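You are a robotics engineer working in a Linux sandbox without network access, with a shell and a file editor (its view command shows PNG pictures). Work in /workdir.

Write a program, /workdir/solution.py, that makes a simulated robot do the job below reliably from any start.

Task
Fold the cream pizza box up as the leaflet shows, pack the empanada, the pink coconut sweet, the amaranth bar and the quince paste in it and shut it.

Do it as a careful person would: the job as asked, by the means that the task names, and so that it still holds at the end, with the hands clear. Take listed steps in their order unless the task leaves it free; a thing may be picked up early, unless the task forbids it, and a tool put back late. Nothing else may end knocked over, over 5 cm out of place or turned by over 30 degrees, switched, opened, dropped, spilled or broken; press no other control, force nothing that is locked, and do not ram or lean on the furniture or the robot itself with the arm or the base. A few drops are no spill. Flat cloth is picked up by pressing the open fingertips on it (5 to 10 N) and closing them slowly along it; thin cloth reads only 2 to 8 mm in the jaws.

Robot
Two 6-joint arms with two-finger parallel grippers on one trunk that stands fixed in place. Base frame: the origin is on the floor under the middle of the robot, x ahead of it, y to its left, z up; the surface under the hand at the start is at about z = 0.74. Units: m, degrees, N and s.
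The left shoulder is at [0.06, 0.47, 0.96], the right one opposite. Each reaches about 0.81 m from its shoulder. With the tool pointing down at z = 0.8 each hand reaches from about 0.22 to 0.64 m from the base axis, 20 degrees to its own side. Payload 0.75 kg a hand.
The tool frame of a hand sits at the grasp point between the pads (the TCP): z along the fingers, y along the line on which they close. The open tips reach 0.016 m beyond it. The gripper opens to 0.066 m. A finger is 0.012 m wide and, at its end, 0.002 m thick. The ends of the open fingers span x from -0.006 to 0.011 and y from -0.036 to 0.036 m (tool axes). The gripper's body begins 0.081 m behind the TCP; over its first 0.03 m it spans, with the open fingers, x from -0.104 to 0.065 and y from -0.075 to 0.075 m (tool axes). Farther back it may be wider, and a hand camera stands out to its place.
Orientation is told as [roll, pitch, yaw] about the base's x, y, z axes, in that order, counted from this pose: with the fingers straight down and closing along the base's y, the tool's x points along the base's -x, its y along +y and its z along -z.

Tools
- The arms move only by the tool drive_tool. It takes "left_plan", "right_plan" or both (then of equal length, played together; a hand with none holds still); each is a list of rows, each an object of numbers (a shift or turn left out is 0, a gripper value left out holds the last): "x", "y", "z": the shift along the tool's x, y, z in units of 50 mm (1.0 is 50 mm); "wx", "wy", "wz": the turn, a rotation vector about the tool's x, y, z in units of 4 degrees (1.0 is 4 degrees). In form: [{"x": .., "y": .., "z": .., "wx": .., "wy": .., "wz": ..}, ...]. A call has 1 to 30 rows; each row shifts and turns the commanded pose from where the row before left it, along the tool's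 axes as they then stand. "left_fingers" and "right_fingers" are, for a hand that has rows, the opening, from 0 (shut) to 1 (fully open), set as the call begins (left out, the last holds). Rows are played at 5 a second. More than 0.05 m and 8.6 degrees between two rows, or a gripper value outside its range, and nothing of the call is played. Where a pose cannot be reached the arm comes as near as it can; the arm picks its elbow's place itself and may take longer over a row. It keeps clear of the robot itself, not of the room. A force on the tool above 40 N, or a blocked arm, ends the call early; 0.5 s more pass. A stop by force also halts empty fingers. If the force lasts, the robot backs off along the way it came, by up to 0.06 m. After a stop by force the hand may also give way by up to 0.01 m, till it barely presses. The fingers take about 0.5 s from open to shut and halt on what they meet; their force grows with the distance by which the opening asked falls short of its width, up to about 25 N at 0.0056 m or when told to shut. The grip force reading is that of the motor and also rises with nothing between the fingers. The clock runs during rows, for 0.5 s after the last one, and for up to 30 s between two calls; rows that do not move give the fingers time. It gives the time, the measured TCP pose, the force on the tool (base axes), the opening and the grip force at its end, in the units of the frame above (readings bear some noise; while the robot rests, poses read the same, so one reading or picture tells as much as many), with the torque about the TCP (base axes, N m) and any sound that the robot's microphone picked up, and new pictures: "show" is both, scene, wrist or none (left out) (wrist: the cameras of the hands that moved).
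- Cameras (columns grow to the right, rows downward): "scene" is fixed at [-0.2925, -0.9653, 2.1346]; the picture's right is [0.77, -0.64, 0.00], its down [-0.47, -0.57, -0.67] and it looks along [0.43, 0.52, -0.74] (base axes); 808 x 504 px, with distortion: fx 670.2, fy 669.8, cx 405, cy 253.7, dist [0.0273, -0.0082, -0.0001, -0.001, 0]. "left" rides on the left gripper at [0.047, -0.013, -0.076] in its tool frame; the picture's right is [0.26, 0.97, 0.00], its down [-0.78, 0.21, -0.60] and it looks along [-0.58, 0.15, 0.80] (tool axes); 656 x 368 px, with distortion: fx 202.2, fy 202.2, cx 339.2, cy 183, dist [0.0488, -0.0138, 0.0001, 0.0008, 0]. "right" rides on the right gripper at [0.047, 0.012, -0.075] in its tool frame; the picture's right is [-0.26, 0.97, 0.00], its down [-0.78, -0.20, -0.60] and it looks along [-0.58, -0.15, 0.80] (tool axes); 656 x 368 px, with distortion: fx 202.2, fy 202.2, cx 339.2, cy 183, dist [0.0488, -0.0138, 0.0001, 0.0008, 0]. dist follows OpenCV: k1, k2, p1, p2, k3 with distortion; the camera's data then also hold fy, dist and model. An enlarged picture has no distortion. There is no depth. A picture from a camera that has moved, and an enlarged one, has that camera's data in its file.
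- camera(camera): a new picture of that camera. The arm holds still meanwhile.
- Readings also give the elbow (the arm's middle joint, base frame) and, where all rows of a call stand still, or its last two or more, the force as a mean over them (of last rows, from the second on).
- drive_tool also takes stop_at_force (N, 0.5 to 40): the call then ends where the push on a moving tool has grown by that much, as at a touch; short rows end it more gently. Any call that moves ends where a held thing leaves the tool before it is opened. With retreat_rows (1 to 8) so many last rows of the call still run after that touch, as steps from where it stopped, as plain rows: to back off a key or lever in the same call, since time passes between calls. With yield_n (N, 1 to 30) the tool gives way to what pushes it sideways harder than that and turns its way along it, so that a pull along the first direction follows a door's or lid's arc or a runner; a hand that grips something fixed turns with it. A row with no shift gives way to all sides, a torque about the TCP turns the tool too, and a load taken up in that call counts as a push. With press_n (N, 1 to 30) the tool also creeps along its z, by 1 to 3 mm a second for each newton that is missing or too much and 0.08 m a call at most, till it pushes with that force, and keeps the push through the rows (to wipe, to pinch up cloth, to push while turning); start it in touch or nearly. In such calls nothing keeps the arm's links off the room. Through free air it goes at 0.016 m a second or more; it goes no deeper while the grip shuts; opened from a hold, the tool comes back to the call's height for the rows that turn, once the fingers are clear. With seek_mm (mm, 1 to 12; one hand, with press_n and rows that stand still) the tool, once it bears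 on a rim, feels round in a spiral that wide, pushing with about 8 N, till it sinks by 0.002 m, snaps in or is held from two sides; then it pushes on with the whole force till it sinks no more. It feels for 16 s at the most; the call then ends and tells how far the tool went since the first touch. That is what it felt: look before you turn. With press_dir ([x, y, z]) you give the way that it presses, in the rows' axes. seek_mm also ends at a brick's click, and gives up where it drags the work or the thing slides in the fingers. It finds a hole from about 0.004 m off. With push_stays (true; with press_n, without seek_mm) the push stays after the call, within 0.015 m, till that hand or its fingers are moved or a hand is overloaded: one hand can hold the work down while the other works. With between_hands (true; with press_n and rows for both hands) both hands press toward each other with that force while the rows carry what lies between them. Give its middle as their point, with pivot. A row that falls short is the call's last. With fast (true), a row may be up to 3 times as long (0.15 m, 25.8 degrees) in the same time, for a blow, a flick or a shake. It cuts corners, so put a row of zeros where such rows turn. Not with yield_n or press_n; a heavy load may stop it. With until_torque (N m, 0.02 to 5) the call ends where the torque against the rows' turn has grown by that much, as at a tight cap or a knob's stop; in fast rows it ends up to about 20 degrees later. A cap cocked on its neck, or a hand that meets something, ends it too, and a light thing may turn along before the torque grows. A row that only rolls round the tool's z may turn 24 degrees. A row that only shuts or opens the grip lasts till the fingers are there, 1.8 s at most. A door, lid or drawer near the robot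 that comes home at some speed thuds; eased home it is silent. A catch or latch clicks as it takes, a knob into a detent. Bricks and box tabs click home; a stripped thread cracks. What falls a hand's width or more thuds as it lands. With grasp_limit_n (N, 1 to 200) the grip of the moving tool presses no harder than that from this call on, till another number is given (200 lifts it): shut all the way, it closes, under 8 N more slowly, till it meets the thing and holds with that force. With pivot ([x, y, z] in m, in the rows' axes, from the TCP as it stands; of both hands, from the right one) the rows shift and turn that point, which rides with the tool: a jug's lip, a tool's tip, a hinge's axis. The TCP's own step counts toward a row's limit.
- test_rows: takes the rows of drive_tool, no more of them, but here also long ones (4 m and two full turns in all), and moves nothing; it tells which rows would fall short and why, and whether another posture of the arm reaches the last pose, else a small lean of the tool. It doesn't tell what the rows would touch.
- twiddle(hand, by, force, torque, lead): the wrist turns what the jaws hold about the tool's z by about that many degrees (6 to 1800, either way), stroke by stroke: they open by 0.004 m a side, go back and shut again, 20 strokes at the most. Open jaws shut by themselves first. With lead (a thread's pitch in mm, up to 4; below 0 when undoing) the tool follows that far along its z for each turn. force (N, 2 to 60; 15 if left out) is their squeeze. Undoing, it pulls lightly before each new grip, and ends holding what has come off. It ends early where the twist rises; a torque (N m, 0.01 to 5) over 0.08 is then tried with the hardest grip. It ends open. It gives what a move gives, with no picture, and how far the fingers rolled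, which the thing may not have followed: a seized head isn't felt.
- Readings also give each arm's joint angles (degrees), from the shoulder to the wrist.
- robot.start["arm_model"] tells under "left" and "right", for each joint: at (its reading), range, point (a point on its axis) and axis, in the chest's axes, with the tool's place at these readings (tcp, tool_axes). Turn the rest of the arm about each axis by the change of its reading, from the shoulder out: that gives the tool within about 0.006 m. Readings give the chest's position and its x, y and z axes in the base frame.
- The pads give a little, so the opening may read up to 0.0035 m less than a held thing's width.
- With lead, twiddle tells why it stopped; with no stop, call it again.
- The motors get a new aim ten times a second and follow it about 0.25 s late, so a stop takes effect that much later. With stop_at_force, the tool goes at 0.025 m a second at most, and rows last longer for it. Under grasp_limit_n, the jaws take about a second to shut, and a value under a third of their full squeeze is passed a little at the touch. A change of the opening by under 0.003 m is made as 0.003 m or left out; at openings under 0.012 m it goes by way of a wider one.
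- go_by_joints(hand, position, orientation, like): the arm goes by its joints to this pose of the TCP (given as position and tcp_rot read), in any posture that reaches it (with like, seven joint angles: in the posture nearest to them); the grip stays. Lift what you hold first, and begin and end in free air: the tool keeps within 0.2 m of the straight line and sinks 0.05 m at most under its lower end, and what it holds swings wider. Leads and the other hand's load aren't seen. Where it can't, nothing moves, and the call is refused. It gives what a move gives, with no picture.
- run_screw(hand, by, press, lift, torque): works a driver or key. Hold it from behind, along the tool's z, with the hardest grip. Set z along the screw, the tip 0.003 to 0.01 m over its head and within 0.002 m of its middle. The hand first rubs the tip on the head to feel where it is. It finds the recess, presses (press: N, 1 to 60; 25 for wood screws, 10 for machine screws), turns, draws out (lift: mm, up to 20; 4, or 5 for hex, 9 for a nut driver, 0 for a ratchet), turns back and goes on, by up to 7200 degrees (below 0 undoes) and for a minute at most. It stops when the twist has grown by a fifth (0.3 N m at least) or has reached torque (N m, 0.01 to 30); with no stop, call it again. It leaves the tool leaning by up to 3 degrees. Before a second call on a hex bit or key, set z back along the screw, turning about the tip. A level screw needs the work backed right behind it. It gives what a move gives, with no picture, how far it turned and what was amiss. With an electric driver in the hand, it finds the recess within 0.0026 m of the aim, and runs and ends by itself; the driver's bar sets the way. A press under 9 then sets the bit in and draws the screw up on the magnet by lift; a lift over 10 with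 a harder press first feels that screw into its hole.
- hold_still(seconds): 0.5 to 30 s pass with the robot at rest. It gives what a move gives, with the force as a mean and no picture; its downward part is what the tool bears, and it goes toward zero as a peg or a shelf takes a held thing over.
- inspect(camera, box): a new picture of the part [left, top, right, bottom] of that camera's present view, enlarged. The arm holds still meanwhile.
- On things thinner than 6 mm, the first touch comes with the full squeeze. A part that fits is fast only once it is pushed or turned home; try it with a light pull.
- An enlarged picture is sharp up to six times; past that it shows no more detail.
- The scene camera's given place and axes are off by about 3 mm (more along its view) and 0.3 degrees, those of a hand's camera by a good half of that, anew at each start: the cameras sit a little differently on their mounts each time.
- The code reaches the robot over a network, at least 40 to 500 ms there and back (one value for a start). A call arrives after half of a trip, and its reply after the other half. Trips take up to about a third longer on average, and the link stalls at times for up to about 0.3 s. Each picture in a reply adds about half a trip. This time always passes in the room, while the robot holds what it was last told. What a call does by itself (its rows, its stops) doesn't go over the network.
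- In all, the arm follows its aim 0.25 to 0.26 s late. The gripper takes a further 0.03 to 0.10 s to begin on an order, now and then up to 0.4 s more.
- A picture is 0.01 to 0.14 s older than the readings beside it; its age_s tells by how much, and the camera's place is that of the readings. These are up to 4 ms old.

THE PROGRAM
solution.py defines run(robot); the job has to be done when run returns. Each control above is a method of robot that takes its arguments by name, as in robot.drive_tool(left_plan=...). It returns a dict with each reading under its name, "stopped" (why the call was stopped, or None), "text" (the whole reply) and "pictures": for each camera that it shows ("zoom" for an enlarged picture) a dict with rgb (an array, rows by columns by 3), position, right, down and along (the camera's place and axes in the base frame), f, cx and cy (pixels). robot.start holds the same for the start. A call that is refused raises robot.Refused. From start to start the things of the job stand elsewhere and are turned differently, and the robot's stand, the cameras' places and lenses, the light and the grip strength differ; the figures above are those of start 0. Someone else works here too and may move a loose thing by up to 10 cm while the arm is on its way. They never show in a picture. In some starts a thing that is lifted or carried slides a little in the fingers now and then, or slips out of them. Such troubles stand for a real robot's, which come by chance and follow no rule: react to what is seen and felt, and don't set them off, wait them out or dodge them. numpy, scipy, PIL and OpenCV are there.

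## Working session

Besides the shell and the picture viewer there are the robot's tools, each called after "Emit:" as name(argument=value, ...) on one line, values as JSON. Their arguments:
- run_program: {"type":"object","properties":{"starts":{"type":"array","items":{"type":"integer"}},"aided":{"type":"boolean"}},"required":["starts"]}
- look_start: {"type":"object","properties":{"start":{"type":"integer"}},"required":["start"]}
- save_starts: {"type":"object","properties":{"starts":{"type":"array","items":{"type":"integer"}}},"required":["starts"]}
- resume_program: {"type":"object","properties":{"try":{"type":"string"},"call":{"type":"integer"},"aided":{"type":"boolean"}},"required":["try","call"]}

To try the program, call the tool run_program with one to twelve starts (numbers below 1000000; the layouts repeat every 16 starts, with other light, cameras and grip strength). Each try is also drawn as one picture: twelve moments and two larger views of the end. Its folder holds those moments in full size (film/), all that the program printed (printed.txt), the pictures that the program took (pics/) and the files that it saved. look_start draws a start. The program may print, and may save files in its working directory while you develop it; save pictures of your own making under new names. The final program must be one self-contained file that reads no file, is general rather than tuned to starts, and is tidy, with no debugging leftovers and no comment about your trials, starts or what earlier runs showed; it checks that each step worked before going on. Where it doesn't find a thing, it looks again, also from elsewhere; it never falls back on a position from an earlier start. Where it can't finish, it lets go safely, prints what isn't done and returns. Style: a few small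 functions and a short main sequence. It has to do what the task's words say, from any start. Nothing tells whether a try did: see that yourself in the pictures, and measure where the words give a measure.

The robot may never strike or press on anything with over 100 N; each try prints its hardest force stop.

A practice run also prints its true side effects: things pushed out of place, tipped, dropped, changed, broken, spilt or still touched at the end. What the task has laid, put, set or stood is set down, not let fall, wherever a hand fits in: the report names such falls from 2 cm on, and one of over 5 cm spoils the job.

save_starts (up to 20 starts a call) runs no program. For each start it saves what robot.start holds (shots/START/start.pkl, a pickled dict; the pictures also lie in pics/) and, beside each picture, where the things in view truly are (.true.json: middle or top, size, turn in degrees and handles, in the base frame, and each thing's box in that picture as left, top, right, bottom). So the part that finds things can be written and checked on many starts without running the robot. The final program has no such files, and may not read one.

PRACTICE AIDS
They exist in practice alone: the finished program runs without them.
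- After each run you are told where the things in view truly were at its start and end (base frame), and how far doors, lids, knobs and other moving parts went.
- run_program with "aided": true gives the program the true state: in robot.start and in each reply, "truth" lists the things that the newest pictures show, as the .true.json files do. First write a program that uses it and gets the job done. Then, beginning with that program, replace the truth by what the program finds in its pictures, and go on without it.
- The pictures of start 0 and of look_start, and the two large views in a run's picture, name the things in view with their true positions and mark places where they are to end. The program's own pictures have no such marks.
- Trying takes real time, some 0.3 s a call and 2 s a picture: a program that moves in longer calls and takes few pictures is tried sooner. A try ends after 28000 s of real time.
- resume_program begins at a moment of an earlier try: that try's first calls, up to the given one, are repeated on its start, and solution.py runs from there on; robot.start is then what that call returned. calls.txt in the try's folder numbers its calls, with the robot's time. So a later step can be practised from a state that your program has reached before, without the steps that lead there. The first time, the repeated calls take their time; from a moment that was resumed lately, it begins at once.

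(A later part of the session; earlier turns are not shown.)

```bash
cd /workdir; sed -n 560,1130p solution.py
```

```text
        ground = grid(size) + self.T[:3, 3]
        shape = np.isfinite(self.depths(eye, unit(ground.reshape(-1, 3) - eye))).any(1).reshape(ground.shape[:2])
        around = cv2.dilate(shape.astype(np.uint8), np.ones((13, 13))) - shape
        template = (shape / shape.sum() - around / around.sum()).astype(np.float32)
        like_card = np.clip((view.card / view.light - 0.17) / 0.08, -1, 1) * view.clear
        ground = grid(size + reach) + self.T[:3, 3]
        table = view.sample(like_card, view.project(ground)) * (apply(inv(view.T), ground)[..., 2] > 25)
        fits = []
        for yaw in range(-turns, turns + 1, 3):
            turned = cv2.warpAffine(template, cv2.getRotationMatrix2D((size / 4, size / 4), -yaw, 1), template.shape)
            _, best, _, cell = cv2.minMaxLoc(cv2.matchTemplate(table, turned, cv2.TM_CCORR))
            fits.append((best, yaw, *(self.T[:2, 3] + 4 * np.array(cell) - reach)))
        _, yaw, x, y = max(fits)
        moved = self.copy()
        moved.T = on_table(x, y, heading(self.T) + yaw)
        return moved


def cell(offsets):
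    return np.clip(np.round((offsets - OFFSETS[0]) * 2), 0, len(OFFSETS) - 1).astype(int)


def surprise(change, doubts):
    return 3 * np.log1p((change / doubts) ** 2 / 5).sum(-1)


def rate(odds, slopes, trials, widths):
    """How well trial changes of state lay the edges where the picture has them, each edge blurred by a width."""
    rows, levels = np.arange(len(odds)), 0.9 * 1.5 ** np.arange(7)
    blurred = np.array([cv2.GaussianBlur(np.exp(odds), (0, 1), 2 * level) for level in levels])
    table = np.log(blurred[np.abs(np.log(widths[:, None] / levels)).argmin(1), rows]).clip(None, 2.2)
    table[:, [0, -1]] = 0
    return 0.5 * table[rows, cell(trials @ slopes.T)].sum(1)


def scan(odds, slopes, prior, doubts, blur):
    """Try out places on the table, then each crease's angle in turn, allowing for what is not settled yet."""
    change, loose = np.zeros(len(doubts)), doubts * blur
    creases = [[i] for i in range(6, len(doubts)) if np.abs(slopes[:, i] * doubts[i]).max() > 1]
    for group in [[0, 1, 5]] + creases:
        grid = np.stack(np.meshgrid(*[np.linspace(-3, 3, 91 if len(group) == 1 else 21)] * len(group)), -1)
        trials = np.tile(change, (grid.size // len(group), 1))
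        trials[:, group] += grid.reshape(-1, len(group)) * doubts[group] * max(blur, 0.4)
        loose[group] *= 0.12
        widths = np.sqrt(((slopes * loose) ** 2).sum(1) + 0.8)
        change = trials[(rate(odds, slopes, trials, widths) - surprise(trials - prior, doubts)).argmax()]
    return change


def polish(odds, slopes, prior, doubts, blur, change):
    """Settle all of the state together on the nearest edges. Also gives each edge's weight and the information."""
    tilt = np.linalg.norm((slopes * doubts * blur)[:, 2:5], axis=1)
    for share in (1, 0.7, 0.5, 0.3, 0.2, 0.1, 0, 0):
        width, miss = (1 + share * (1.5 + tilt))[:, None], OFFSETS - (slopes @ change)[:, None]
        belief = (np.exp(odds) - 1.2).clip(0, 400) * np.exp(-0.5 * (miss / width) ** 2) / (5 * width)
        belief /= belief.sum(1, keepdims=True) + 1.5
        information = slopes.T @ (slopes * belief.sum(1)[:, None]) / 2 + np.diag(doubts ** -2.0)
        pull = slopes.T @ (belief * miss).sum(1) / 2 + (prior - change) / doubts ** 2
        change = change + np.linalg.solve(information, pull)
    return change, belief.sum(1), information


# ---------------------------------------------------------------- looking

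# Postures for calibration, as arguments of post(): spread so that every joint's error shows.
STANCES = {
    'left': [(390, 20, 140, 135, 35, 90), (370, 180, 140, 45, 40, 60), (400, 190, 110, 45, 40, 30),
             (300, 320, 80, 90, 40, 30), (370, 120, 110, -135, 35, 30), (370, 230, 80, 135, 15, -30),
             (410, 250, 80, 0, 35, -60), (420, 290, 140, 90, 40, -90), (300, 140, 80, -90, 40, -90)],
    'right': [(360, 90, 140, -90, 40, -90), (360, -40, 80, -45, 40, 0), (390, -200, 110, -90, 40, 30),
              (340, -20, 80, 135, 15, 30), (420, 10, 110, -135, 35, 60), (430, 70, 80, -90, 40, 60),
              (360, 0, 140, -45, 40, 60), (300, -60, 80, 0, 25, 90), (430, -60, 80, 180, 35, 90)]}


def post(T, u, v, z, toward, lean, look=None):
    """Tool pose with the middle between the tips at (u, v, z) of T, the wrist leaning toward one bearing
    and the camera looking toward another, by default the same."""
    R = turn(Z, toward) @ turn(Y, lean) @ turn(Z, 0 if look is None else look - toward) @ DOWN
    return T @ pose(np.array([u, v, z + 6 * np.sin(np.radians(lean))]) - R @ TIP, R)


def park(arm):
    """Move a hand out of the other's way, with its camera on the working place."""
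    arm.travel(post(on_table(320, 20 + 270 * arm.side), 0, 0, 240, 100 * arm.side, 30, -70 * arm.side), grip=66)


def sight(arm, q, view, blank):
    """Fit the blank closely to a picture. If it is plainly seen, give the joints, the camera in the tool's frame,
    and the blank in the camera's frame with its spread."""
    fit = blank.track([view], [3, 3, 3, 1, 1, 1])
    if fit.found > 0.6 and np.trace(fit.spread[:3, :3]) < 8:
        return q, inv(arm.fk(q)) @ view.read, inv(view.T) @ blank.T, fit.spread
    return None


def adjust(arm, box, place, play, sights):
    """Fit the arm's joint offsets, its base, its camera's seat and the blank, which is within play of a place,
    to the sights; tell how many of them agree."""
    require(len(sights) >= 4, f'the {arm.hand} camera does not make out the blank')
    shoulder = pose(arm.pivots[1])
    doubts = np.r_[[3] * 6, 5, 5, 5, 0.35, 0.35, 0.35, 1.5, 1.5, 1.5, 0.2, 0.2, 0.2, play, play, play / 4]
    floor = np.diag([0.25, 0.25, 0.25, 0.07, 0.07, 0.07]) ** 2

    def misfit(x):
        arm.offsets, arm.base, arm.mount = x[:6], shoulder @ twist(x[6:12]) @ inv(shoulder), twist(x[12:18])
        box.T = place @ pose([x[18], x[19], 0], turn(Z, x[20]))
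        errors = [np.linalg.solve(np.linalg.cholesky(spread + floor),
                                  untwist(inv(arm.true(q) @ camera @ arm.mount @ blank) @ box.T))
                  for q, camera, blank, spread in sights]
        return np.concatenate(errors + [x / doubts])

    x = np.zeros(len(doubts))
    for loss in ('soft_l1', 'cauchy'):
        x = least_squares(misfit, x, x_scale=doubts, loss=loss).x
    errors = np.sqrt((misfit(x)[:-len(doubts)].reshape(-1, 6) ** 2).mean(1))
    return (errors < 2).sum()


def calibrate(arm, box, play, least=6):
    """Calibrate an arm and its camera on the flat blank, whose place is known to within play."""
    arm.offsets, arm.base, arm.mount, arm.calibrated, shots, sights = np.zeros(6), np.eye(4), np.eye(4), False, [], []
    for stance in STANCES[arm.hand]:
        arm.travel(post(on_table(0, 0), *stance), 100, grip=66)
        shots.append((arm.q, arm.view()))
    arm.gains = white_balance([view for _, view in shots])
    for q, view in shots:
        view.balance(arm.gains)
        anywhere = play > 5 and not sights
        blank = box.searched(view, *((240, 180) if anywhere else (60, 12)))
        blank.track([view], [8, 8, 8, 3, 3, 3])
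        sights += filter(None, [sight(arm, q, view, blank)])
        if anywhere and sights:
            box.adopt(blank)
    place = box.T
    adjust(arm, box, place, play, sights)
    for q, view in shots:
        view.T = arm.true(q) @ inv(arm.fk(q)) @ view.read @ arm.mount
    sights = list(filter(None, [sight(arm, q, view, box.copy()) for q, view in shots]))
    require(adjust(arm, box, place, play, sights) >= least, f'the pictures of the {arm.hand} camera do not agree')
    arm.calibrated = True


def perceive(arm, box):
    """The share of the box's edges that both hand cameras find, and the state of the box that fits them best."""
    def fitted(start, shift, blurs=(1, 0.4, 0.1), cost=0):
        seen = start.copy()
        fit = seen.track(views, [shift, shift, 0.8, 0.2, 0.2, shift / 3], blurs)
        return fit.score - cost, fit, seen

    views, prior = [each.view() for each in (arm, arm.other) if each.calibrated], box.copy()
    prior.doubts = np.minimum(np.hypot(box.doubts, box.slacks), np.maximum(box.doubts, 5.5))
    best = lambda results: max(results, key=lambda result: result[0])
    score, fit, seen = best([fitted(prior, 2.5), fitted(prior, 8, cost=2)])
    if fit.found < 0.5:
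        moved = [prior.searched(view, 120, 36) for view in views]
        score, fit, seen = best([(score, fit, seen)] + [fitted(start, 8, cost=12) for start in moved])
    chain = [NAMES.index(name) for name in box.working]
    if chain and box.doubts[chain[-1]] >= 6 and fit.support[chain[-1]] < 0.35:
        results, start = [(score, fit, seen)], seen.copy()
        start.doubts = prior.doubts.copy()
        start.doubts[chain] = 7
        for start.angles[chain] in product(*[np.arange(0, min(box.angles[i] + 80, 170 / len(chain) + 10), 18) for i in chain]):
            results.append(fitted(start, 2, (1, 0.2), cost=4))
        score, fit, seen = best(results)
    return fit.found, seen


def look(arm, box):
    """Bring the belief about the box up to date; tell whether it was found."""
    found, seen = perceive(arm, box)
    if found > 0.35:
        box.adopt(seen)
    return found > 0.35


def find(arm, box):
    """Look for the box from high up, from several places."""
    for name in box.working:
        box.expect(name, doubt=12)
    for x, y, toward, lean, looking in ((350, 120, 120, 15, -20), (330, 200, 90, 25, -60), (300, 50, 160, 20, 30)):
        arm.travel(post(on_table(x, 20 + y * arm.side), 0, 0, 240, toward * arm.side, lean, looking * arm.side), 240, grip=66)
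        if look(arm, box):
            return
    raise Mishap('the box cannot be found')


def approach(arm, box, goal, height=110, **options):
    """Go to goal() from above, having seen from there that the box is still in its place."""
    for _ in range(3):
        T = goal()
        arm.travel(up(T, max(TABLE + height - T[2, 3], 0)), height, **options)
        if not look(arm, box):
            inspect(arm, box, height + 40)
        if gap(T, goal())[0] < 15:
            return arm.move(goal())
    raise Mishap('the box does not keep its place')


def inspect(arm, box, height=110):
    """Rise and see what has come of the work; rise further if the box is not made out."""
    for rise in (max(TABLE + height - arm.goal[2, 3], 0), 50):
        arm.move(up(arm.goal, rise))
        if look(arm, box):
            return
    raise Mishap('the box is not where it was')


def confirm(arm, box):
    """Look from too near to measure well: keep the belief unless the box has plainly been moved."""
    found, seen = perceive(arm, box)
    if (gap(box.T, seen.T) < (11, 4)).all():
        return found > 0.15
    if found > 0.35:
        box.adopt(seen)
    return found > 0.35

# ---------------------------------------------------------------- ways of bending card

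PAD_SLOPE = 4.7
# The blank's centre of weight, and spots to drag it by: u, v, and the radius at which its friction then seems to act.
BALANCE = np.array([0, 75])
SPOTS = [(0, 118, 300), (0, 190, 280), (0, 225, 280), (0, 318, 230)] + [
    (s * u, v, radius) for s in (-1, 1) for u, v, radius in ((106, -112, 180), (106, 108, 180), (98, 232, 220))]
# Ways to take hold of a flat panel's edge: by how much the outer finger dips, and the hand leans along the crease.
BITES = [(0.3, 10), (1.3, 0), (-0.5, 0), (0.3, -10), (0.3, 0), (1.3, 10)]
# Rolling the front wall over: the hand's lean and opening, the outer tip's x and z, and the downward push.
ROLL = [(33, 45, 5, 36, 3), (18, 42, 7, 36, 6), (8, 37, 8, 33, 10), (2, 33, 8, 28, 12), (0, 28, 7, 23, 13),
        (0, 23, 5, 22, 10), (0, 20, 3.5, 22, 7), (0, 15, 3, 22, 5)]
LOCKED = {'front wall': 90, 'wall top': 88, 'inner wall': 92, 'left side': 89, 'right side': 89,
          'left front ear': 90, 'right front ear': 90}
SPRUNG = {'front wall': 48, 'wall top': 15, 'inner wall': 87, 'left side': 84, 'right side': 84,
          'left front ear': 78, 'right front ear': 78}
SHUT = {'back wall': 88, 'lid': 92, 'flap': 86}
AJAR = {'back wall': 45, 'lid': 25, 'flap': 62}


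def crease(box, name, v=None):
    """Frame on the table under a panel's crease, with x pointing outward over the flat panel."""
    _, point, out, _ = PANELS[name]
    return box.T @ pose([point[0], point[1] if v is None else v, 0], turn(Z, out))


def length(name):
    _, point, out, outline = PANELS[name]
    return 48.4 if name == 'inner wall' else ((np.array(outline) - point) @ cs(out)).max()


def face(r, angle):
    """The point (x, z) on the outer face of a raised panel, r from its crease."""
    return r * cs(angle) + 1.5 * cs(angle - 90) + [0, 1.5]


def finger(H, x, z, lean, side, half, pitch=0, y=0):
    """Tool pose with one fingertip at (x, y, z) of the crease frame H: the outer one if half, which is half
    the opening, is positive. The wrist leans outward; side is 1 for the tool's y to point outward."""
    R = turn(Y, lean) @ turn(X, pitch) @ turn(Z, -90 * side) @ DOWN
    return H @ pose(np.array([x, y, z]) - R @ (TIP + [0, side * half, 0]), R)


def sprung_back(angle):
    return 0.62 * (angle - 11)


def hold(arm, box, v, force, opening=60, lean=25, z=3):
    """Press both fingertips on the box's middle line."""
    at = lambda above: post(box.T, 0, v, z + above, 90 * arm.side, lean)
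    approach(arm, box, lambda: at(10), 120, grip=opening, limit=200)
    arm.move([at(4), at(0)], step=3)
    arm.move(at(0), push=-force * Z)
    arm.holding = arm.sent


def dragged(T, spot, target):
    """Where the box comes to lie when a spot on it is dragged to a target."""
    lever = spot[:2] - BALANCE
    for point in np.linspace(apply(T, np.r_[spot[:2], 0]), target, 5)[1:]:
        step = apply(inv(T), point) - np.r_[spot[:2], 0]
        angle = np.degrees((lever[0] * step[1] - lever[1] * step[0]) / (lever @ lever + spot[2] ** 2))
        T = T @ pose(step) @ about(np.r_[spot[:2], 0], Z, angle)
    return T


def plan_drag(arm, box, place):
    """The spot and the target of the drag that does most to bring the box to a place, within the free part
    of the table, and how much nearer that brings it."""
    def distance(T):
        shift, angle = gap(T, place)
        return 0.6 * shift + 0.5 * angle ** 2 + 3 * angle

    def excess(T):
        x, y, _ = apply(T, rim).T
        return np.array([x[y < 350].max() - 585, -140 - y.min(), y.max() - 520, 350 - apply(T, np.r_[BALANCE, 0])[0]])

    def cost(drag):
        spot, start, target = drag
        ends, T = np.array([start, target]), dragged(box.T, spot, target)
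        awkward = [np.linalg.norm((ends - arm.pivots[1])[:, :2], axis=1).max() - 590, np.abs(ends[:, 0] - 435).max() - 125,
                   *(excess(T) - allowed)]
        return distance(T) + 0.03 * np.linalg.norm(target - start) + 20 * max(0, *awkward)

    frames = box.frames()
    rim = np.array([apply(inv(box.T) @ frame, point) for frame, point in zip(frames[EDGES[0]], EDGES[1])])
    allowed, drags = np.max([excess(box.T), excess(place), np.zeros(4)], axis=0), []
    for spot in np.array(SPOTS + [(0, v * arm.side, 330) for v in (-35, 0, 25)]):
        start, end = (apply(T, np.r_[spot[:2], 0]) for T in (box.T, place))
        if frames[panel_at(spot)][2, 2] > 0.998:
            steps = [np.r_[far * cs(way), 0] for far in (15, 35, 70, 120) for way in range(0, 360, 30)]
            drags += [(spot, start, start + step) for step in steps + [end - start, (place - box.T)[:3, 3]]]
    best = min(drags, key=cost)
    return best[0], best[2], distance(box.T) - cost(best)


def bring(arm, box, place, play=(8, 4)):
    """Slide the box to a place under the shut fingertips, if it is not there."""
    at = lambda point, z: post(on_table(*point[:2]), 0, 0, z, 90 * arm.side, 25)
    for _ in range(14):
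        if (gap(box.T, place) < play).all():
            return
        spot, target, gain = plan_drag(arm, box, place)
        if gain < 2 and (gap(box.T, place) < np.add(play, (6, 3))).all():
            return
        park(arm.other)
        approach(arm, box, lambda: at(apply(box.T, np.r_[spot[:2], 0]), 13), 120, grip=0, limit=200)
        start, aim = apply(box.T, np.r_[spot[:2], 0]), target
        arm.move([at(start, 7), at(start, 3)], step=3)
        arm.move(at(start, 3), push=-18 * Z)
        offset = start - arm.T[:3, 3]
        for _ in range(2):
            arm.move(at(aim, 3), step=10, push=-18 * Z, rest=1)
            reached = np.r_[(arm.T[:3, 3] + offset)[:2], TABLE]
            aim = aim + np.clip(target - reached, -10, 10)
        box.T = dragged(box.T, spot, reached)
        arm.move(up(arm.T, 30))
        arm.move(up(arm.goal, 70), grip=66)
        inspect(arm, box)
    require((gap(box.T, place) < np.add(play, (25, 8))).all(), 'the box does not slide to its working place')


def crimp(arm, box, name, again, side, v=None):
    """Give a low panel a bend with one hand: the inner finger holds the card down, the outer one brings it up.
    Where a flat panel has slipped from it before, it takes hold in another way."""
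    start, size = np.clip(box[name], 0, 50), length(name)
    double = name == 'inner wall'
    dip, pitch = BITES[again % len(BITES)] if start < 4 else (0, 0)
    most, pitch, limit = (38, 13, 12) if double else (40, side * pitch, 12 if start < 4 else 10)
    edge, roll = face(size, start), np.interp(start, [0, 6, 35, 55], [-2.4, -2, 0, 17])
    anchor = np.array([max(edge[0] - (61 - (edge[1] - 3) * cs(roll)[1]) / cs(roll)[0], -45), 3.0])
    on_pad = max((edge - anchor) @ cs(roll + 90), 0)

    def jaws(angle):
        """The roll and the opening that keep the panel's edge at the same place on the pad."""
        d = face(size, angle) - anchor
        roll = bearing(d) - np.degrees(np.arcsin(on_pad / np.linalg.norm(d)))
        return roll, d @ cs(roll) - on_pad * np.tan(np.radians(PAD_SLOPE))

    def at(roll, opening, above=0):
        z = 3 + above + 2 * max(cs(roll)[1], 0) + 6 * abs(cs(pitch)[1])
        return finger(crease(box, name, v), anchor[0], z, dip - roll, side, -opening / 2, pitch)

    end = start
    while end < (80 if double or start > 4 else 36) and jaws(end + 2)[0] < most:
        end += 2
    push, squeeze = -(22 if start < 15 else 19) * Z, np.interp(on_pad, [4, 15], [14, 6])
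    eased = push + (end > 40) * crease(box, name)[:3, :3] @ [5.5, 0, 3.5]
    approach(arm, box, lambda: at(roll, 66, edge[1] + 10), 100, grip=66, limit=limit)
    arm.move([at(roll, 66, 10), at(roll, 66, 4), at(roll, 66)], step=6)
    arm.move(at(roll, 66), push=push)
    for angle in [start, *np.linspace(start + 1.5, end, 4)]:
        roll, opening = jaws(angle)
        arm.move(at(roll, opening - 2), rate=4, push=eased if roll > most / 2 else push, grip=opening - squeeze,
                 rest=5 * (angle < start + 2))
    caught, rest = arm.grip > 2, max(sprung_back(end), start)
    if end > 40:
        arm.move(arm.goal, push=eased, rest=8)
    for angle in np.linspace(end, rest + 6, int(np.ceil((end - rest) / 26)) + 1)[1:]:
        roll, opening = jaws(angle)
        arm.move(at(roll, opening - 1), rate=4, push=-8 * Z, grip=opening - 1)
    arm.move(at(roll, opening, 4), grip=opening + 3, rest=1)
    opening = min(opening + 10, 66)
    free = at(roll, opening, 5) @ pose([0, 0, -on_pad - 12])
    arm.move([at(roll, opening, 5), free, up(free, 30)], step=12, grip=opening)
    box.expect(name, max(rest - 10 * double, start) if caught else start, 7)
    arm.move(pose((80 if double else -80) * crease(box, name)[:3, 0]) @ up(arm.goal, max(TABLE + 100 - arm.goal[2, 3], 0)))
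    inspect(arm, box, 100)


def sweep(arm, box, name, side, end, seconds, v=None, lean=15, pitch=0):
    """Bring a raised panel over with the pad of the outer finger, while the other hand holds the box."""
    def tip(angle):
        return face(length(name), angle) - np.interp(angle, [12, 25, 50], [9, 12, 8]) * cs(max(angle, 90 - lean - PAD_SLOPE))

    at = lambda p: finger(crease(box, name, v), *p, lean, side, 22.5, pitch)
    first = lambda: np.maximum(tip(box[name]), [-99, 2.5])
    reached = lambda: bearing(np.maximum(apply(inv(crease(box, name, v)), arm.tip(side))[::2] - [0, 1.5], [-99, 0])) + 2
    approach(arm, box, lambda: at(first() + [9, 25]), grip=45)
    arm.move([at(first() + [8, 1]), at(first())], step=6)
    angles = np.arange(min(box[name] + 5, end - 15, 125), min(end - 14, 126), 5)
    arm.move([at(tip(angle)) for angle in angles], step=10)
    aim = angles[-1]
    for child, (parent, *_) in PANELS.items():
        if parent == name:
            box.expect(child, -8, 5, 5)
    for _ in range(6):
        box.expect(name, reached(), 6)
        look(arm, box)
        if reached() > end - 2:
            break
        aim = min(aim + 0.7 * (end - reached()), end + 25)
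        arm.move(at(tip(aim)), step=3)
    arm.wait(seconds)
    back = 0.55 * end - 5
    arm.move([at(tip(angle)) for angle in np.linspace(aim, back, 8)[1:]] + [at(tip(back) + [6, 25])], step=10)
    box.expect(name, sprung_back(end) + 3, 8)
    inspect(arm, box)


def turn_ear(arm, box, wall, end, r):
    """Sweep an ear inward with the tip of the outer finger, low down so that its side wall stays upright.
    The left hand does the back ears and the right hand the front ones."""
    su, sv = (-1 if wall == 'left' else 1), arm.side
    side, ear = f'{wall} side', f'{wall} {"back" if sv > 0 else "front"} ear'

    def at(angle, out=0, z=7):
        c, s = cs(angle)
        return post(box.T, su * (62.5 - r * s + 2 * c + out), sv * (89.2 + r * c + 2 * s), z, sv * 90, 20)

    splay = lambda: (r + 12) * max(-cs(box[ear])[1], 0)
    out = lambda: 47 * cs(box[side])[0] + splay() + 9
    approach(arm, box, lambda: at(0, out(), 60), grip=40)
    arm.move([at(0, out(), 25), at(0, 8 + splay())], step=12)
    arm.move([at(angle) for angle in np.linspace(0, end, 19)], step=10)
    arm.wait(4)
    arm.move([at(angle) for angle in np.linspace(end, 60, 6)[1:]] + [at(55, 0, 65)], step=12)
    box.expect(ear, 70, 12)
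    box.expect(side, doubt=4)
    arm.move(post(box.T, -su * 5, sv * 90, 90, sv * 90, 20))
    inspect(arm, box)


def nudge(arm, box, wall):
    """Push a side wall in until its ears stand on the floor of the box."""
    at = lambda out, z: post(box.T, (-1 if wall == 'left' else 1) * (63 + out), -52, z, -90, 20)
    approach(arm, box, lambda: at(22, 65), 90, grip=40)
    arm.move([at(22, 38), at(-7, 38)], step=8, rest=2)
    arm.move([at(16, 38), at(16, 70)], step=12)
    box.expect(f'{wall} side', doubt=4)


def pinch_ear(arm, box, wall, end):
    """Straddle a side wall and squeeze its back ear against it."""
    su, ear = (-1 if wall == 'left' else 1), f'{wall} back ear'

    def at(angle, opening=46, back=0, z=8):
        c, s = cs(angle)
        return post(box.T, su * (81.5 - 36 * s + 1.5 * c + opening / 2), 89.2 + 36 * c + 1.5 * s + back, z, 90, 20)

    approach(arm, box, lambda: at(box[ear], 46, 22, 62), 100, grip=46, limit=8)
    arm.move([at(box[ear], 46, 14, 30), at(box[ear], 46, 9)], step=12)
    arm.move([at(angle) for angle in np.linspace(box[ear], 115, 7)], step=10)
    for angle in (128, 142, end):
        opening = 1.5 + cs(angle) @ [-1.5, 36]
        arm.move(at(angle, opening), step=4, grip=opening - 2, rest=1)
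    arm.wait(4)
    arm.move([at(angle) for angle in np.linspace(end - 15, 75, 6)] + [at(75, 46, 10, 65)], step=12, grip=46)
    box.expect(ear, sprung_back(end), 9)
    inspect(arm, box, 100)


def curl_front(arm, box):
    """Give the front wall a first bend, then curl the inner wall back over it."""
    def tip(angle, wall=None):
        wall = wall or np.interp(angle, [30, 70, 105, 130], [16, 26, 26, 14])
        top = wall + np.interp(angle, [25, 60], [2, 11])
        edge = 49.1 * cs(wall) + 6.8 * cs(top) + face(48.4, top + angle)
        return edge - 15 * cs(max(top + angle, 78 - PAD_SLOPE))

    at = lambda p, lean=12: finger(crease(box, 'front wall'), *p, lean, -1, 20)
    approach(arm, box, lambda: at((114, 30), 33), grip=40, limit=200)
    start = box['inner wall']
    arm.move([at((110, 2.5), 33), at((66, 2.5), 33)], step=8)
    arm.move([at(face(66, angle), 33) for angle in range(8, 41, 8)], step=8, rest=5)
    arm.move([at(face(68, 14), 33), at(tip(start) + [4, -3])], step=8)
    arm.move([at(tip(angle)) for angle in np.arange(start + 5, 151, 5)], step=8)
    arm.wait(15)
    arm.move([at(tip(angle, 11)) for angle in np.linspace(150, 90, 6)[1:]] + [at((64, 50)), at((68, 75)), at((85, 80))], step=10)
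    box.expect('front wall', 11, 5)
    box.expect('wall top', 0, 2)
    box.expect('inner wall', 85, 12)
    inspect(arm, box, 120)


def roll_front(arm, box):
    """Raise the front wall, then pinch the inner wall down behind the ears. The hand keeps its hold."""
    def tip(angle):
        return face(56, angle) - np.interp(angle, [12, 25, 50, 80], [7, 12, 12, 13]) * cs(max(angle, 55))

    H = lambda: crease(box, 'front wall')
    at = lambda p, lean, y=52, opening=66: finger(H(), *p, lean, -1, opening / 2, 0, y)
    first = lambda: np.maximum(tip(box['front wall']), [0, 2])
    approach(arm, box, lambda: at(first() + [36, 40], 30, 0), 120, grip=66, limit=12)
    inward = -H()[:3, 0]
    arm.move([at(first() + [16, 0], 30, 0), at(first(), 30, 0)], step=6)
    arm.move([at(tip(angle), 30, 0) for angle in np.linspace(box['front wall'], 84, 18)[1:]], step=8, push=0.7 * inward)
    arm.wait(10)
    arm.move([at(tip(65), 30, 0), at(face(43, 42), 40, 0), at(face(43, 42), 40), at(face(34, 42), 42)], step=8)
    arm.move([at(face(34, angle), 42) for angle in (55, 68, 78, 85)], step=6, push=inward)
    arm.move(at(face(34, 85), 42, opening=57), grip=56, push=inward)
    for rows, out in ((ROLL, 0), (ROLL[2:], 3), (ROLL[2:], 5)):
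        lag = np.zeros(2)
        for lean, opening, x, z, force in rows:
            spot = np.array([x + out * (opening > 25), z])
            arm.move(at(spot + lag, lean, opening=opening), step=4, rate=3, grip=opening - 1, limit=200, push=-force * Z, rest=1)
            lag = np.clip(lag + 0.5 * (spot - apply(inv(H()), arm.tip(-1))[::2]), [-6, -9], 6)
        arm.move(at((1.5 + lag[0] / 2, 18), 0, opening=8), grip=0, push=-6 * Z, rest=6)
        if arm.width < 12:
            break
    require(arm.width < 12, 'the inner wall does not come down')
    arm.move(at((1.5 + lag[0] / 2, 14), -4, opening=8), grip=0, limit=12, push=-10 * Z, rest=3)
    for name, angle in LOCKED.items():
        box.expect(name, angle, 2)
    box.expect('wall top', 58, 5)
    box.expect('inner wall', 121, 5)


def press_front(left, right, box):
    """Press on the wall top until the tabs click into their slots, while the right hand pinches the wall."""
    at = lambda z, u=-66, v=-82: post(box.T, u, v, z, 155, 34, 55)
    left.move(up(left.goal, 70))
    approach(left, box, lambda: at(75, -70, 20), 90, grip=0, limit=200)
    left.move(at(62), step=15)
    left.move(at(53), step=4)
    with suppress(Mishap):
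        for force, helping, limit in ((12, 14, 10), (22, 0, 0), (28, 0, 0), (33, 20, 16), (35, 25, 20), (38, 0, 0), (43, 0, 0)):
            if not clicked(left):
                left.move(at(50), push=-force * Z, rest=2)
            if helping and not clicked(left):
                right.move(right.goal, grip=0, limit=limit, push=-helping * Z, rest=2)
    if clicked(left):
        left.move(at(50), push=-25 * Z)
        level_front(right, box)
    left.move(at(51), push=-8 * Z)
    left.move([at(58), at(64, -70, -40), at(80, -70, 20)], step=12)
    require(clicked(left), 'the tabs of the inner wall are not in their slots')


def level_front(arm, box):
    """Let go of the front wall and press its top down level."""
    top = pose(2.3 * box.T[:3, 1]) @ up(arm.T, TABLE + 53 - apply(arm.T, TIP)[2])
    arm.move(arm.T, rest=1)
    arm.move(arm.goal, grip=30, limit=200, rest=2)
    arm.move(up(top, 12))
    arm.move(up(top, 12), grip=0, rest=2)
    arm.move(top, step=4)
    for force in (14, 21, 26, 12):
        arm.move(up(top, -1), push=-force * Z, rest=2)
    arm.move([up(top, 12), pose(-15 * box.T[:3, 1]) @ up(top, 25)], step=12)


def clicked(arm):
    return 'click' in arm.heard + arm.other.heard


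def on_lid(wall, lid, r, out=1.5):
    """The point (v, z) that is r along the lid from its crease and out from its outer face."""
    return [86.7, 1.5] + 48.9 * cs(wall) + r * cs(wall + lid) + out * cs(wall + lid - 90)


def lift_lid(arm, box, end=62):
    """Pinch the lid's flap and lift it until the back wall keeps a bend."""
    def at(wall, r=15, out=1):
        angle = wall + np.interp(wall, [0, end], [box['flap'] + 2, min(box['flap'] - 4, 54)])
```

```bash
cd /workdir; sed -n 1130,1673p solution.py
```

```text
        angle = wall + np.interp(wall, [0, end], [box['flap'] + 2, min(box['flap'] - 4, 54)])
        return finger(box.T @ pose(R=turn(Z, 90)), *(on_lid(wall, 0, 163.4 + out, 0) + r * cs(angle)), 90 - angle, 1, 0)

    start = max(box['back wall'], 0)
    approach(arm, box, lambda: at(start, 55, 0), grip=36, limit=200)
    arm.move(at(start, 15, 0), step=12)
    arm.move(at(start, 15, 0), grip=0, rest=3)
    arm.move([at(wall) for wall in np.arange(start + 2, end + 1, 2)], step=15)
    arm.wait(5)
    arm.move([at(wall) for wall in np.linspace(end, 26, 8)[1:]], step=15)
    arm.move(at(26), grip=40, rest=1)
    arm.move(at(26, 65))
    box.expect('back wall', 21, 4)
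    box.expect('lid', 1, 2)
    box.expect('flap', doubt=3)
    inspect(arm, box)


def behind_lid(box, u, wall, lid=0, r=None):
    """Tool pose with the shut fingers on the outside of the lid, r from its crease."""
    lean = np.interp(wall, [50, 90], [43, 35])
    r = r or np.interp(wall + lid, [60, 90, 120], [141, 110, 80])
    v, z = on_lid(wall, lid, r, 1.5 + (163.4 - r) * np.tan(np.radians(max(104 - lean - wall - lid, 0))))
    return post(box.T, u, v + 6 * cs(lean)[0], z - 12 * cs(lean)[1], 90, lean)


def raise_lid(arm, box, u, lid=0, r=None):
    """Reach under the half-raised lid, stand the back wall up and bring the lid to an angle with it.
    A lid whose crease has gone limp is pushed close to that crease, so that the wall follows."""
    limp = box['lid'] * (box['lid'] > 20)
    start = lambda: 0.75 * (box['back wall'] + 0.7 * box['lid']) + 9 - 0.7 * limp
    at = lambda wall: behind_lid(box, u, wall, limp, limp and np.interp(wall + limp, [60, 80, 100], [141, 125, 30]))
    away = lambda v, z: pose(box.T[:3, :3] @ [0, v, z]) @ at(start() - 3)
    approach(arm, box, lambda: away(60, 20), 210, grip=0, limit=200)
    arm.move([away(40, 0), away(0, 0)], step=12)
    arm.move([at(wall) for wall in np.arange(start(), 91, 2)], step=15)
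    arm.move([behind_lid(box, u, 90, angle, 30 if limp else r) for angle in np.arange(min(limp + 3, lid), lid + 1, 3)], step=15)


def prop_lid(arm, box):
    """Bend the back wall so far that the lid stays half open."""
    raise_lid(arm, box, 0, 21, 110)
    arm.wait(15)
    path = [behind_lid(box, 0, wall) for wall in range(90, 47, -6)]
    arm.move(path + [pose(40 * box.T[:3, 1]) @ path[-1]], step=15)
    box.expect('back wall', 43, 5)
    box.expect('lid', 6, 4)
    inspect(arm, box, 210)


def swing_lid(left, right, box):
    """Bring the lid over until its flap hangs above the front wall."""
    hold(right, box, -82, 15, lean=38, z=50)
    raise_lid(left, box, 20, 60)
    left.move(behind_lid(box, 20, 90, 63), step=15)
    right.move([right.T @ pose([0, 0, -20]), pose(-60 * box.T[:3, 1]) @ right.T @ pose([0, 0, -30])])
    left.move([behind_lid(box, 20, 90, lid) for lid in (66, 69)], step=15)
    box.expect('back wall', 90, 1.5)
    box.expect('lid', 66, 3)


def tuck_lid(left, right, box):
    """Straddle the lid's front corner, squeeze the flap in behind the front wall and press the lid home."""
    def corner(lid, fold, above=0, opening=None, shift=(0, 0)):
        """The pose and the opening with one tip on the lid and the other on the face of the flap."""
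        top = on_lid(90, lid, 128.4, 1.5 + above)
        d = top - (on_lid(90, lid, 163.4, 0) + 27 * cs(90 + lid + fold) + 1.5 * cs(lid + fold))
        opening = opening or np.linalg.norm(d)
        v, z = top + shift
        return finger(box.T @ pose(R=turn(Z, -90)), -v, z + 1, bearing(d), -1, -opening / 2), opening

    behind = lambda v, z: post(box.T, 0, v + 5.4, z, 90, 25)
    on_box = lambda T, point: apply(inv(box.T) @ T, point)[1:]
    approach(right, box, lambda: corner(68, box['flap'] + 28, 14, 66)[0], 180, grip=66, limit=200)
    flap, shift = box['flap'], np.zeros(2)
    right.move(corner(72, flap + 20, 0, 66)[0], step=5)
    left.move([up(left.goal, 20), behind(110, 75), behind(102, 22)], grip=60)
    left.move(behind(87.5, 22), step=4)
    right.move(corner(72, flap - 12, 0, 66)[0], step=5)
    for fold in [*np.linspace(flap, 108, 6), 108, 108]:
        T, opening = corner(72, fold, shift=shift)
        right.move(T, step=4, grip=opening, rest=1)
        slid = max(on_box(left.T, TIP + 6 * X)[0] - 88.2, 0)
        miss = on_box(corner(72, fold)[0], TIP) + [slid, 0] - on_box(right.T, TIP)
        shift = np.clip(shift + [0.7, 0.4] * miss, [-25, -5], [25, 5])
    right.move(corner(79, 103, shift=shift)[0], step=4, rest=1)
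    right.move(corner(79, 72, 0, 52, shift * [0.5, 1])[0], step=4, grip=52)
    right.move(corner(80, 72, 0, 66, shift * [0, 1])[0], step=4, grip=66)
    right.move(corner(91, 62, 0, 66)[0], step=4, push=-6 * Z, rest=2)
    left.move([behind(105, 22), behind(120, 120)])


# ---------------------------------------------------------------- the food

def oblong(length, width):
    return np.array([(1, 1), (-1, 1), (-1, -1), (1, -1)]) * [length / 2, width / 2]


def arc(radii, span, y=0):
    return np.array([cs(angle) * radii + [0, y] for angle in range(0, span + 1, 15)])


def outline(top, T):
    return apply(T, np.insert(top, 2, 0, axis=1))[:, :2].astype(np.float32)


def overlap(shape, others):
    return sum(cv2.intersectConvexConvex(shape, other)[0] for other in others)


# A tint is (red - green, green - blue) / red. Where the quince paste mirrors a lamp it is as pink as the sweet,
# and only its dark rim tells them apart.
TINTS = {'brown': [(0.19, 0.32), (0.28, 0.3), (0.33, 0.34)], 'yellow': [(0.11, 0.22), (0.16, 0.245)],
         'red': [(0.2, -0.11), (0.28, -0.15), (0.3, -0.06), (0.38, -0.04), (0.46, -0.02), (0.54, 0.02), (0.66, 0.07)],
         'wood and card': [(0.14, 0.17), (0.18, 0.19), (0.24, 0.19), (0.04, 0.05), (0.1, 0.1)]}
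# Plain is the score of a plain sighting. The place is in the box; the hand's lean keeps it within reach.
# The squeeze, in N, is well above the food's weight and well below what dents it.
Food = namedtuple('Food', 'name top symmetry colour dark plain place lean squeeze')
FOODS = [Food('empanada', arc([39.5, 37], 180, -18.5), 360, 'brown', None, 0.45, (-31, 35), 18, 3),
         Food('amaranth bar', oblong(70, 36), 180, 'yellow', None, 0.25, (32, 38), 18, 3),
         Food('pink coconut sweet', arc([23, 23], 345), 1, 'red', False, 0.55, (-27, -38), 8, 3),
         Food('quince paste', oblong(50, 36), 180, 'red', True, 0.6, (32, -38), 8, 1.5)]
PLAIN, FAIR = 1, 0.6
BOARD = 9
# Postures for looking over the table and into the box, as arguments of post().
OVER_TABLE = [(350, -290, 210, 180, 10, 0), (470, -290, 190, 180, 10, 0), (400, -200, 170, -90, 18, 90),
              (340, -260, 200, -60, 8, -40)]
OVER_BOX = [(0, -45, 130, -90, 0, 90), (35, -35, 90, -90, 8, 90), (-30, 0, 110, -90, 18, 90)]


def mismatch(colour, clipped, brightest, tint):
    """How far colours are from a tint, once their over-exposed channels are restored to suit it."""
    shade = np.array([1, 1 - tint[0], 1 - sum(tint)])
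    level = np.minimum((colour / shade).max(-1), brightest)
    colour = np.maximum(colour, clipped * level[..., None] * shade)
    return ((-np.diff(colour) / (colour[..., :1] + 2) - tint) ** 2).sum(-1)


def likeness(view, food, ground):
    """For points of a 2 mm grid, the chance that the picture shows this food there."""
    pixels = view.project(ground)
    seen = view.sample(view.clear, pixels) * (apply(inv(view.T), ground)[..., 2] > 25) * (ground[..., 0] > 250)
    colour, raw = (view.sample(cv2.GaussianBlur(image, (0, 0), 1), pixels) for image in (view.rgb, view.raw))
    light, near = cv2.blur(seen * colour[..., 0], (45, 45)) / (cv2.blur(seen, (45, 45)) + 0.01), {}
    for name, tints in TINTS.items():
        brightest = light * (1.14 if name == 'wood and card' else 1.5)
        near[name] = np.exp(-np.min([mismatch(colour, raw > 247, brightest, tint) for tint in tints], axis=0) / 0.0015)
    chance = seen * near[food.colour] / (sum(near.values()) + 1e-4)
    if food.dark is not None:
        chance *= (cv2.blur(chance * (colour[..., 1] < 0.53 * colour[..., 0]), (25, 25)) > 0.02) == food.dark
    return chance.astype(np.float32)


def spot(view, food, near, reach):
    """How plainly the food is seen within reach of a point and on its level, and the pose of its underside."""
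    steps = np.arange(-reach - 50, reach + 51, 2.0)
    table = likeness(view, food, np.stack([*np.meshgrid(steps, steps), np.full((len(steps),) * 2, 14)], -1) + near)
    fits = []
    for yaw in range(0, food.symmetry, 4):
        corners = np.round(8 * food.top @ turn(Z, yaw)[:2, :2].T + 400).astype(np.int32)
        shape = cv2.fillConvexPoly(np.zeros((51, 51), np.uint8), corners, 1, shift=4)
        around = cv2.dilate(shape, np.ones((13, 13))) - shape
        template = shape / shape.sum() - 1.5 * around / around.sum()
        _, best, _, cell = cv2.minMaxLoc(cv2.matchTemplate(table, template.astype(np.float32), cv2.TM_CCORR))
        fits.append((best, 2 * cell[0] - reach, 2 * cell[1] - reach, yaw))
    best, x, y, yaw = max(fits)
    return best, pose(near + [x, y, 0], turn(Z, yaw))


def locate(view, food, near, reach, least=PLAIN):
    """The food's pose, if it is fairly well seen just where it was expected or well enough within reach of that."""
    score, T = spot(view, food, near, 24)
    if score > FAIR * food.plain and np.linalg.norm(T[:3, 3] - near) < 12:
        return T
    score, T = spot(view, food, near, reach)
    return T if score > least * food.plain else None


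def grasp(food, T, ahead):
    """Tool pose that takes the food across its width, with the camera looking roughly along a bearing."""
    turns = 90 if food.symmetry == 1 else 180
    look = turns * round((ahead - heading(T)) / turns)
    return post(T, 0, 0, 4.5, look + 180, food.lean, look)


def neighbours(view, box, food, T):
    """The outlines of the other unpacked foods that lie near this one."""
    others = [each for each in FOODS if each.name not in box.contents | {food.name}]
    seen = [(each.top, locate(view, each, T[:3, 3], 130, FAIR)) for each in others]
    return [outline(top, place) for top, place in seen if place is not None and gap(place, T)[0] > 18]


def hover(arm, box, food):
    """Find the food and stop above it, where it is seen to lie still; give its pose, or None, and its neighbours."""
    lookouts = [post(on_table(0, 0), *each) for each in OVER_TABLE] + [post(box.T, *each) for each in OVER_BOX]
    for least, lookout in product((PLAIN, FAIR), lookouts):
        arm.travel(lookout, 130, grip=66)
        overview = arm.view()
        T, ahead = locate(overview, food, np.array([450, -210, TABLE + BOARD]), 280, least), 30
        if T is not None and gap(T, box.T)[0] < 165:
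            ahead = heading(box.T) + 90
        for _ in range(3):
            if T is None:
                break
            goal = grasp(food, T, ahead)
            arm.travel(up(goal, 55), 90)
            T, ahead = locate(arm.view(), food, T[:3, 3], 120, least), heading(-goal)
            if T is not None and gap(grasp(food, T, ahead), goal)[0] < 15:
                return T, neighbours(overview, box, food, T)
    return None, []


def holding(arm):
    return 12 < arm.width < 58


def feel_down(arm, goal, opening):
    """Lower the fingers till their tips touch something; give how far above the goal that is."""
    arm.move([up(goal, 35), up(goal, 18)], step=8, grip=opening, rest=1)
    for height in range(14, -11, -4):
        before = arm.T[2, 3]
        arm.move(up(goal, height), rest=1)
        if arm.T[2, 3] > max(before - 1.5, arm.goal[2, 3] + 2):
            break
    return arm.T[2, 3] - goal[2, 3]


def take(arm, food, T, margin):
    """Feel with the open fingers for the level that the food lies on and take it gently; give the pose
    in which it was taken, or None if something is under a fingertip."""
    goal = grasp(food, T, heading(-arm.goal))
    level = feel_down(arm, goal, np.ptp(food.top[:, 1]) + margin)
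    if level > 2:
        return arm.move(up(goal, 55), step=8)
    if level < -7:
        goal = up(goal @ pose([-4, 0, 0]), -7.5)
    arm.move(goal, rest=1)
    arm.move(goal, grip=0, limit=food.squeeze, rest=7)
    arm.move(up(goal, 30), step=8)
    return goal


def make_room(arm, food, T, beside):
    """If its neighbours leave the fingers no room, push the food along its length to where they do, and say so."""
    goal, (length, width) = grasp(food, T, heading(-arm.goal)), np.ptp(food.top, axis=0)
    frame = pose(T[:3, 3], turn(Z, heading(-goal)))
    along = lambda shift: pose(shift * frame[:3, 0])
    behind = lambda shift: along(-np.sign(shift) * (length / 2 + 16))
    covered = lambda top, place: overlap(outline(top, place), beside)

    def cost(shift):
        grasping, pushing = covered(oblong(30, width + 44), along(shift) @ frame), covered(oblong(24, 24), behind(shift) @ frame)
        return grasping + covered(food.top, along(shift) @ T) / 4 + (abs(shift) + 10 * pushing if shift else 0)

    shift = min(range(-70, 71, 10), key=cost)
    if shift:
        start = behind(shift) @ goal
        arm.move(up(start, 55), grip=14)
        if feel_down(arm, start, 14) < 2:
            arm.move([up(start, 2), up(along(shift + 10 * np.sign(shift)) @ start, 2)], step=6, rest=1)
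        arm.move(up(arm.goal, 55), step=8)
    return shift != 0


def set_down(arm, food, T):
    """Lower the hand, let go and draw back; tell whether it held something till then."""
    arm.move(up(T, 10), step=10)
    arm.move(T, step=3, rest=1)
    held = holding(arm)
    arm.move(T, grip=max(arm.width + 8, np.ptp(food.top[:, 1]) + 6), rest=3)
    arm.move([T @ pose([0, 0, -30]), up(T @ pose([0, 0, -30]), 45)], step=10)
    return held


def seat(box, food, z=3, v=None):
    return box.T @ pose([food.place[0], food.place[1] if v is None else v, z], turn(Z, 90))


def put(arm, box, food):
    """Carry the food low, lift it only to pass the front wall, see how it sits in the fingers and set it down."""
    at = lambda z, v=None: grasp(food, seat(box, food, z, v), heading(box.T) + 90)
    inside = food.top[:, 0].max() - 59
    if confirm(arm, box) and apply(inv(box.T), arm.T[:3, 3])[1] < -140:
        path = [at(39, -145), at(67, -140)]
    else:
        path = [up(arm.goal, at(67)[2, 3] - arm.goal[2, 3])]
    if holding(arm):
        arm.move(path + [at(67, inside), at(47, inside)], step=18)
    if holding(arm):
        require(confirm(arm, box), 'the box is not where it was')
        above = seat(box, food, 47, inside)[:3, 3]
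        seen = locate(arm.view(), food, above, 32)
        slip = np.zeros(3) if seen is None else (seen[:3, 3] - above - (arm.T - at(47, inside))[:3, 3]) * [1, 1, 0]
        shift = pose(-unit(slip) * max(np.linalg.norm(slip) - 7, 0))
        arm.move(shift @ at(47), step=18)
        if holding(arm) and set_down(arm, food, shift @ at(3)):
            box.contents.add(food.name)


def well_placed(box, food, T):
    """Whether food with this pose lies in the box, clear of the wings, the flap and the places of the food to come."""
    wanted = [outline(1.25 * each.top, seat(box, each)) for each in FOODS if each.name not in box.contents | {food.name}]
    u, v = outline(food.top, inv(box.T) @ T).T
    return np.abs(u).max() < 72 and -72 < v.min() and v.max() < 88 and overlap(outline(food.top, T), wanted) < 30


def packed(view, box, food):
    T = locate(view, food, seat(box, food)[:3, 3], 110)
    return T is not None and well_placed(box, food, T)


def missing(arm, box, foods):
    """Which of these foods are not seen to be packed from any of several places."""
    for stance in OVER_BOX:
        if foods:
            arm.travel(post(box.T, *stance), grip=66)
            require(confirm(arm, box), 'the box is not where it was')
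            view = arm.view()
            foods = [food for food in foods if not packed(view, box, food)]
    return foods


def carry(arm, box, food, taken):
    """Put the food into the box, or else back where it was taken."""
    box.contents.discard(food.name)
    try:
        put(arm, box, food)
    except Mishap:
        if holding(arm):
            arm.travel(up(taken, 30), 90)
            set_down(arm, food, taken)
        raise


def pack_one(arm, box, food):
    """Move the food until it has been set down in the box and is seen to lie well there, or is seen nowhere else.
    Food that has slipped into the box is taken up again, if the fingers fit round it."""
    for failures, (margin, lean) in enumerate(zip((24, 24, 24, 14, 10, 10), food.lean - np.array([0, 0, 8, 8, 12, 0]))):
        food = food._replace(lean=lean)
        T, beside = hover(arm, box, food)
        if T is None:
            return require(food.name in box.contents, f'the {food.name} cannot be found')
        if well_placed(box, food, T) and (food.name in box.contents or failures > 4):
            return box.contents.add(food.name)
        if failures < 5 and make_room(arm, food, T, beside):
            continue
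        taken = take(arm, food, T, margin)
        if taken is not None:
            carry(arm, box, food, taken)
            if food.name in box.contents and not missing(arm, box, [food]):
                return
    raise Mishap(f'the {food.name} is not in the box')

# ---------------------------------------------------------------- the steps

SIDES_PLACE, FRONT_PLACE, ROLL_PLACE, LID_PLACE = on_table(400, 125), on_table(385, 45), on_table(385, 20), on_table(395, -45)


def bend(box, name, least, action, tries=3):
    """Work on a panel until it is seen to stand at the least angle; action is told how often it has failed."""
    for failures in range(tries):
        if box[name] >= least:
            return
        box.working = [name]
        action(failures)
    require(box[name] >= least, f'the {name} does not stay folded')


def start_folds(arm, box, place, panels):
    """Give flat panels their first bend, with the box at its place before and after."""
    def action(again):
        bring(arm, box, place, (18, 6))
        crimp(arm, box, name, again, side, v)

    bring(arm, box, place)
    park(arm.other)
    for name, side, v in panels:
        bend(box, name, 8, action, 7)
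    bring(arm, box, place, (13, 4))


def calibrate_left(left, right, box):
    park(right)
    calibrate(left, box, 30, 4)
    bring(left, box, SIDES_PLACE, (25, 8))
    calibrate(left, box, 30)


def calibrate_right(left, right, box):
    bring(left, box, SIDES_PLACE)
    park(left)
    calibrate(right, box, 0.7)
    right.calibrated, before = False, box.copy()
    require(look(left, box) and gap(box.T, before.T)[0] < 6, 'the blank has been moved')
    right.calibrated = True
    box.adopt(before)


def fold_sides(left, right, box):
    start_folds(left, box, SIDES_PLACE, [('right side', 1, 55), ('left side', -1, 30)])
    left.travel(post(box.T, -20, 130, 100, 90, 10, -90))
    hold(right, box, -65, 22)
    bend(box, 'left side', 74, lambda again: sweep(left, box, 'left side', -1, 139 + 4 * again, 25, 58, 8, 8))
    bend(box, 'right side', 74, lambda again: sweep(left, box, 'right side', 1, 139 + 4 * again, 25, 60, 15, -17))
    for wall in ('left', 'right'):
        bend(box, f'{wall} back ear', 50, lambda _: turn_ear(left, box, wall, 135, 38))


def fold_front_ears(left, right, box):
    bring(left, box, FRONT_PLACE)
    hold(left, box, 42, 15)
    for wall in ('left', 'right'):
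        box.expect(f'{wall} back ear', 68, 6)
    bend(box, 'inner wall', 22, lambda again: crimp(right, box, 'inner wall', again, -1), 7)
    for wall in ('left', 'right'):
        bend(box, f'{wall} front ear', 68, lambda again: turn_ear(right, box, wall, 135 + 5 * again, 42))
        nudge(right, box, wall)
    hold(left, box, 42, 24, 24)
    bend(box, 'inner wall', 68, lambda _: curl_front(right, box))


def fold_front(left, right, box):
    if clicked(left):
        return
    bring(left, box, ROLL_PLACE)
    hold(left, box, 42, 24, 24)
    try:
        roll_front(right, box)
        press_front(left, right, box)
    finally:
        for name, angle in (LOCKED if clicked(left) else SPRUNG).items():
            box.expect(name, angle, *((0.7, 0) if clicked(left) else (6, 2)))


def fold_back_ears(left, right, box):
    bring(left, box, ROLL_PLACE, (20, 6))
    left.travel(post(box.T, -40, 160, 100, 90, 20), 90)
    hold(right, box, -8, 20, lean=32)
    for wall in ('left', 'right'):
        bend(box, f'{wall} back ear', 82, lambda again: pinch_ear(left, box, wall, 150 + 5 * again))


def fold_lid_panels(left, right, box):
    start_folds(left, box, LID_PLACE, [('right wing', 1, 240), ('flap', 1, None), ('left wing', -1, 240)])
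    left.travel(post(box.T, 0, 300, 100, 90, 10))
    hold(right, box, 146, 27, 66, 33)
    bend(box, 'left wing', 89, lambda again: sweep(left, box, 'left wing', 1, 155 + 5 * again, 5, 248, 8, 4))
    bend(box, 'right wing', 89, lambda again: sweep(left, box, 'right wing', -1, 149 + 5 * again, 5, 245, 15, -15))
    bend(box, 'flap', 48, lambda again: sweep(left, box, 'flap', 1, 104 + 5 * again, 10))
    left.travel(post(box.T, 0, 300, 100, 90, 10))


def open_lid(left, right, box):
    if box['back wall'] < 5:
        bring(left, box, LID_PLACE, (18, 6))
        left.travel(post(box.T, 0, 300, 100, 90, 10))
    hold(right, box, 10, 15, lean=28)
    bend(box, 'back wall', 14, lambda _: lift_lid(left, box))
    bend(box, 'back wall', 35, lambda _: prop_lid(left, box))
    inspect(right, box)


def pack(left, right, box):
    park(left)
    right.travel(post(box.T, 0, -70, 150, -90, 18, 90), grip=66)
    inspect(right, box)
    if not box.contents:
        bring(right, box, LID_PLACE, (30, 10))
    for food in FOODS:
        if food.name not in box.contents:
            pack_one(right, box, food)
    for food in missing(right, box, FOODS):
        pack_one(right, box, food)


def check_lid(arm, box):
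    """Take the hand off the lid and see that it stays down and hides the food."""
    arm.move(up(arm.T, 120), step=12)
    for name, angle in SHUT.items():
        box.expect(name, angle, 4)
    arm.wait(10)
    inspect(arm, box)
    view = arm.view()
    hidden = sum(not packed(view, box, food) for food in FOODS) > 2
    require(hidden and box['back wall'] > 82 and box['back wall'] + box['lid'] > 175, 'the lid does not stay shut')


def shut(left, right, box):
    box.working = ['back wall', 'lid']
    try:
        if box['back wall'] + box['lid'] < 150:
            swing_lid(left, right, box)
            tuck_lid(left, right, box)
        else:
            hold(right, box, -45, 8, z=52)
        check_lid(right, box)
    except Mishap:
        for name, angle in AJAR.items():
            box.expect(name, angle, 1, 0.5)
        raise


STEPS = [(calibrate_left, 'bringing the blank within reach'), (calibrate_right, 'calibrating both arms'),
         (fold_sides, 'the side walls and back ears'), (fold_front_ears, 'the front ears'), (fold_front, 'the front wall'),
         (fold_back_ears, 'squaring the back ears'), (fold_lid_panels, 'the wings and the flap'), (open_lid, 'the back wall'),
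         (pack, 'packing'), (shut, 'shutting the lid')]


def withdraw(left, right):
    """Let go, draw both hands back along their fingers and park them."""
    for arm in (left, right):
        with suppress(Mishap):
            arm.move(arm.T, grip=arm.width + 20, limit=200, rest=2)
            arm.move(arm.T @ pose([0, 0, -50]), step=10)
    for arm in (left, right):
        with suppress(Mishap):
            park(arm)


def attempt(step, left, right, box):
    """Do a step; after a mishap let go, look afresh and try again."""
    for failures in range(4):
        try:
            if failures and step is not calibrate_left:
                find(left, box)
            step(left, right, box)
            return True
        except (Mishap, np.linalg.LinAlgError) as mishap:
            print(f'{step.__name__}: {mishap}')
            withdraw(left, right)
    return False


def run(robot):
    left, right = Arm(robot, 'left'), Arm(robot, 'right')
    left.other, right.other = right, left
    box = Box(on_table(430, 100))
    for done, (step, _) in enumerate(STEPS):
        if not attempt(step, left, right, box):
            return print('Not done: ' + '; '.join(words for _, words in STEPS[done:]))
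    withdraw(left, right)
    print('The box is folded, packed and shut.')
```

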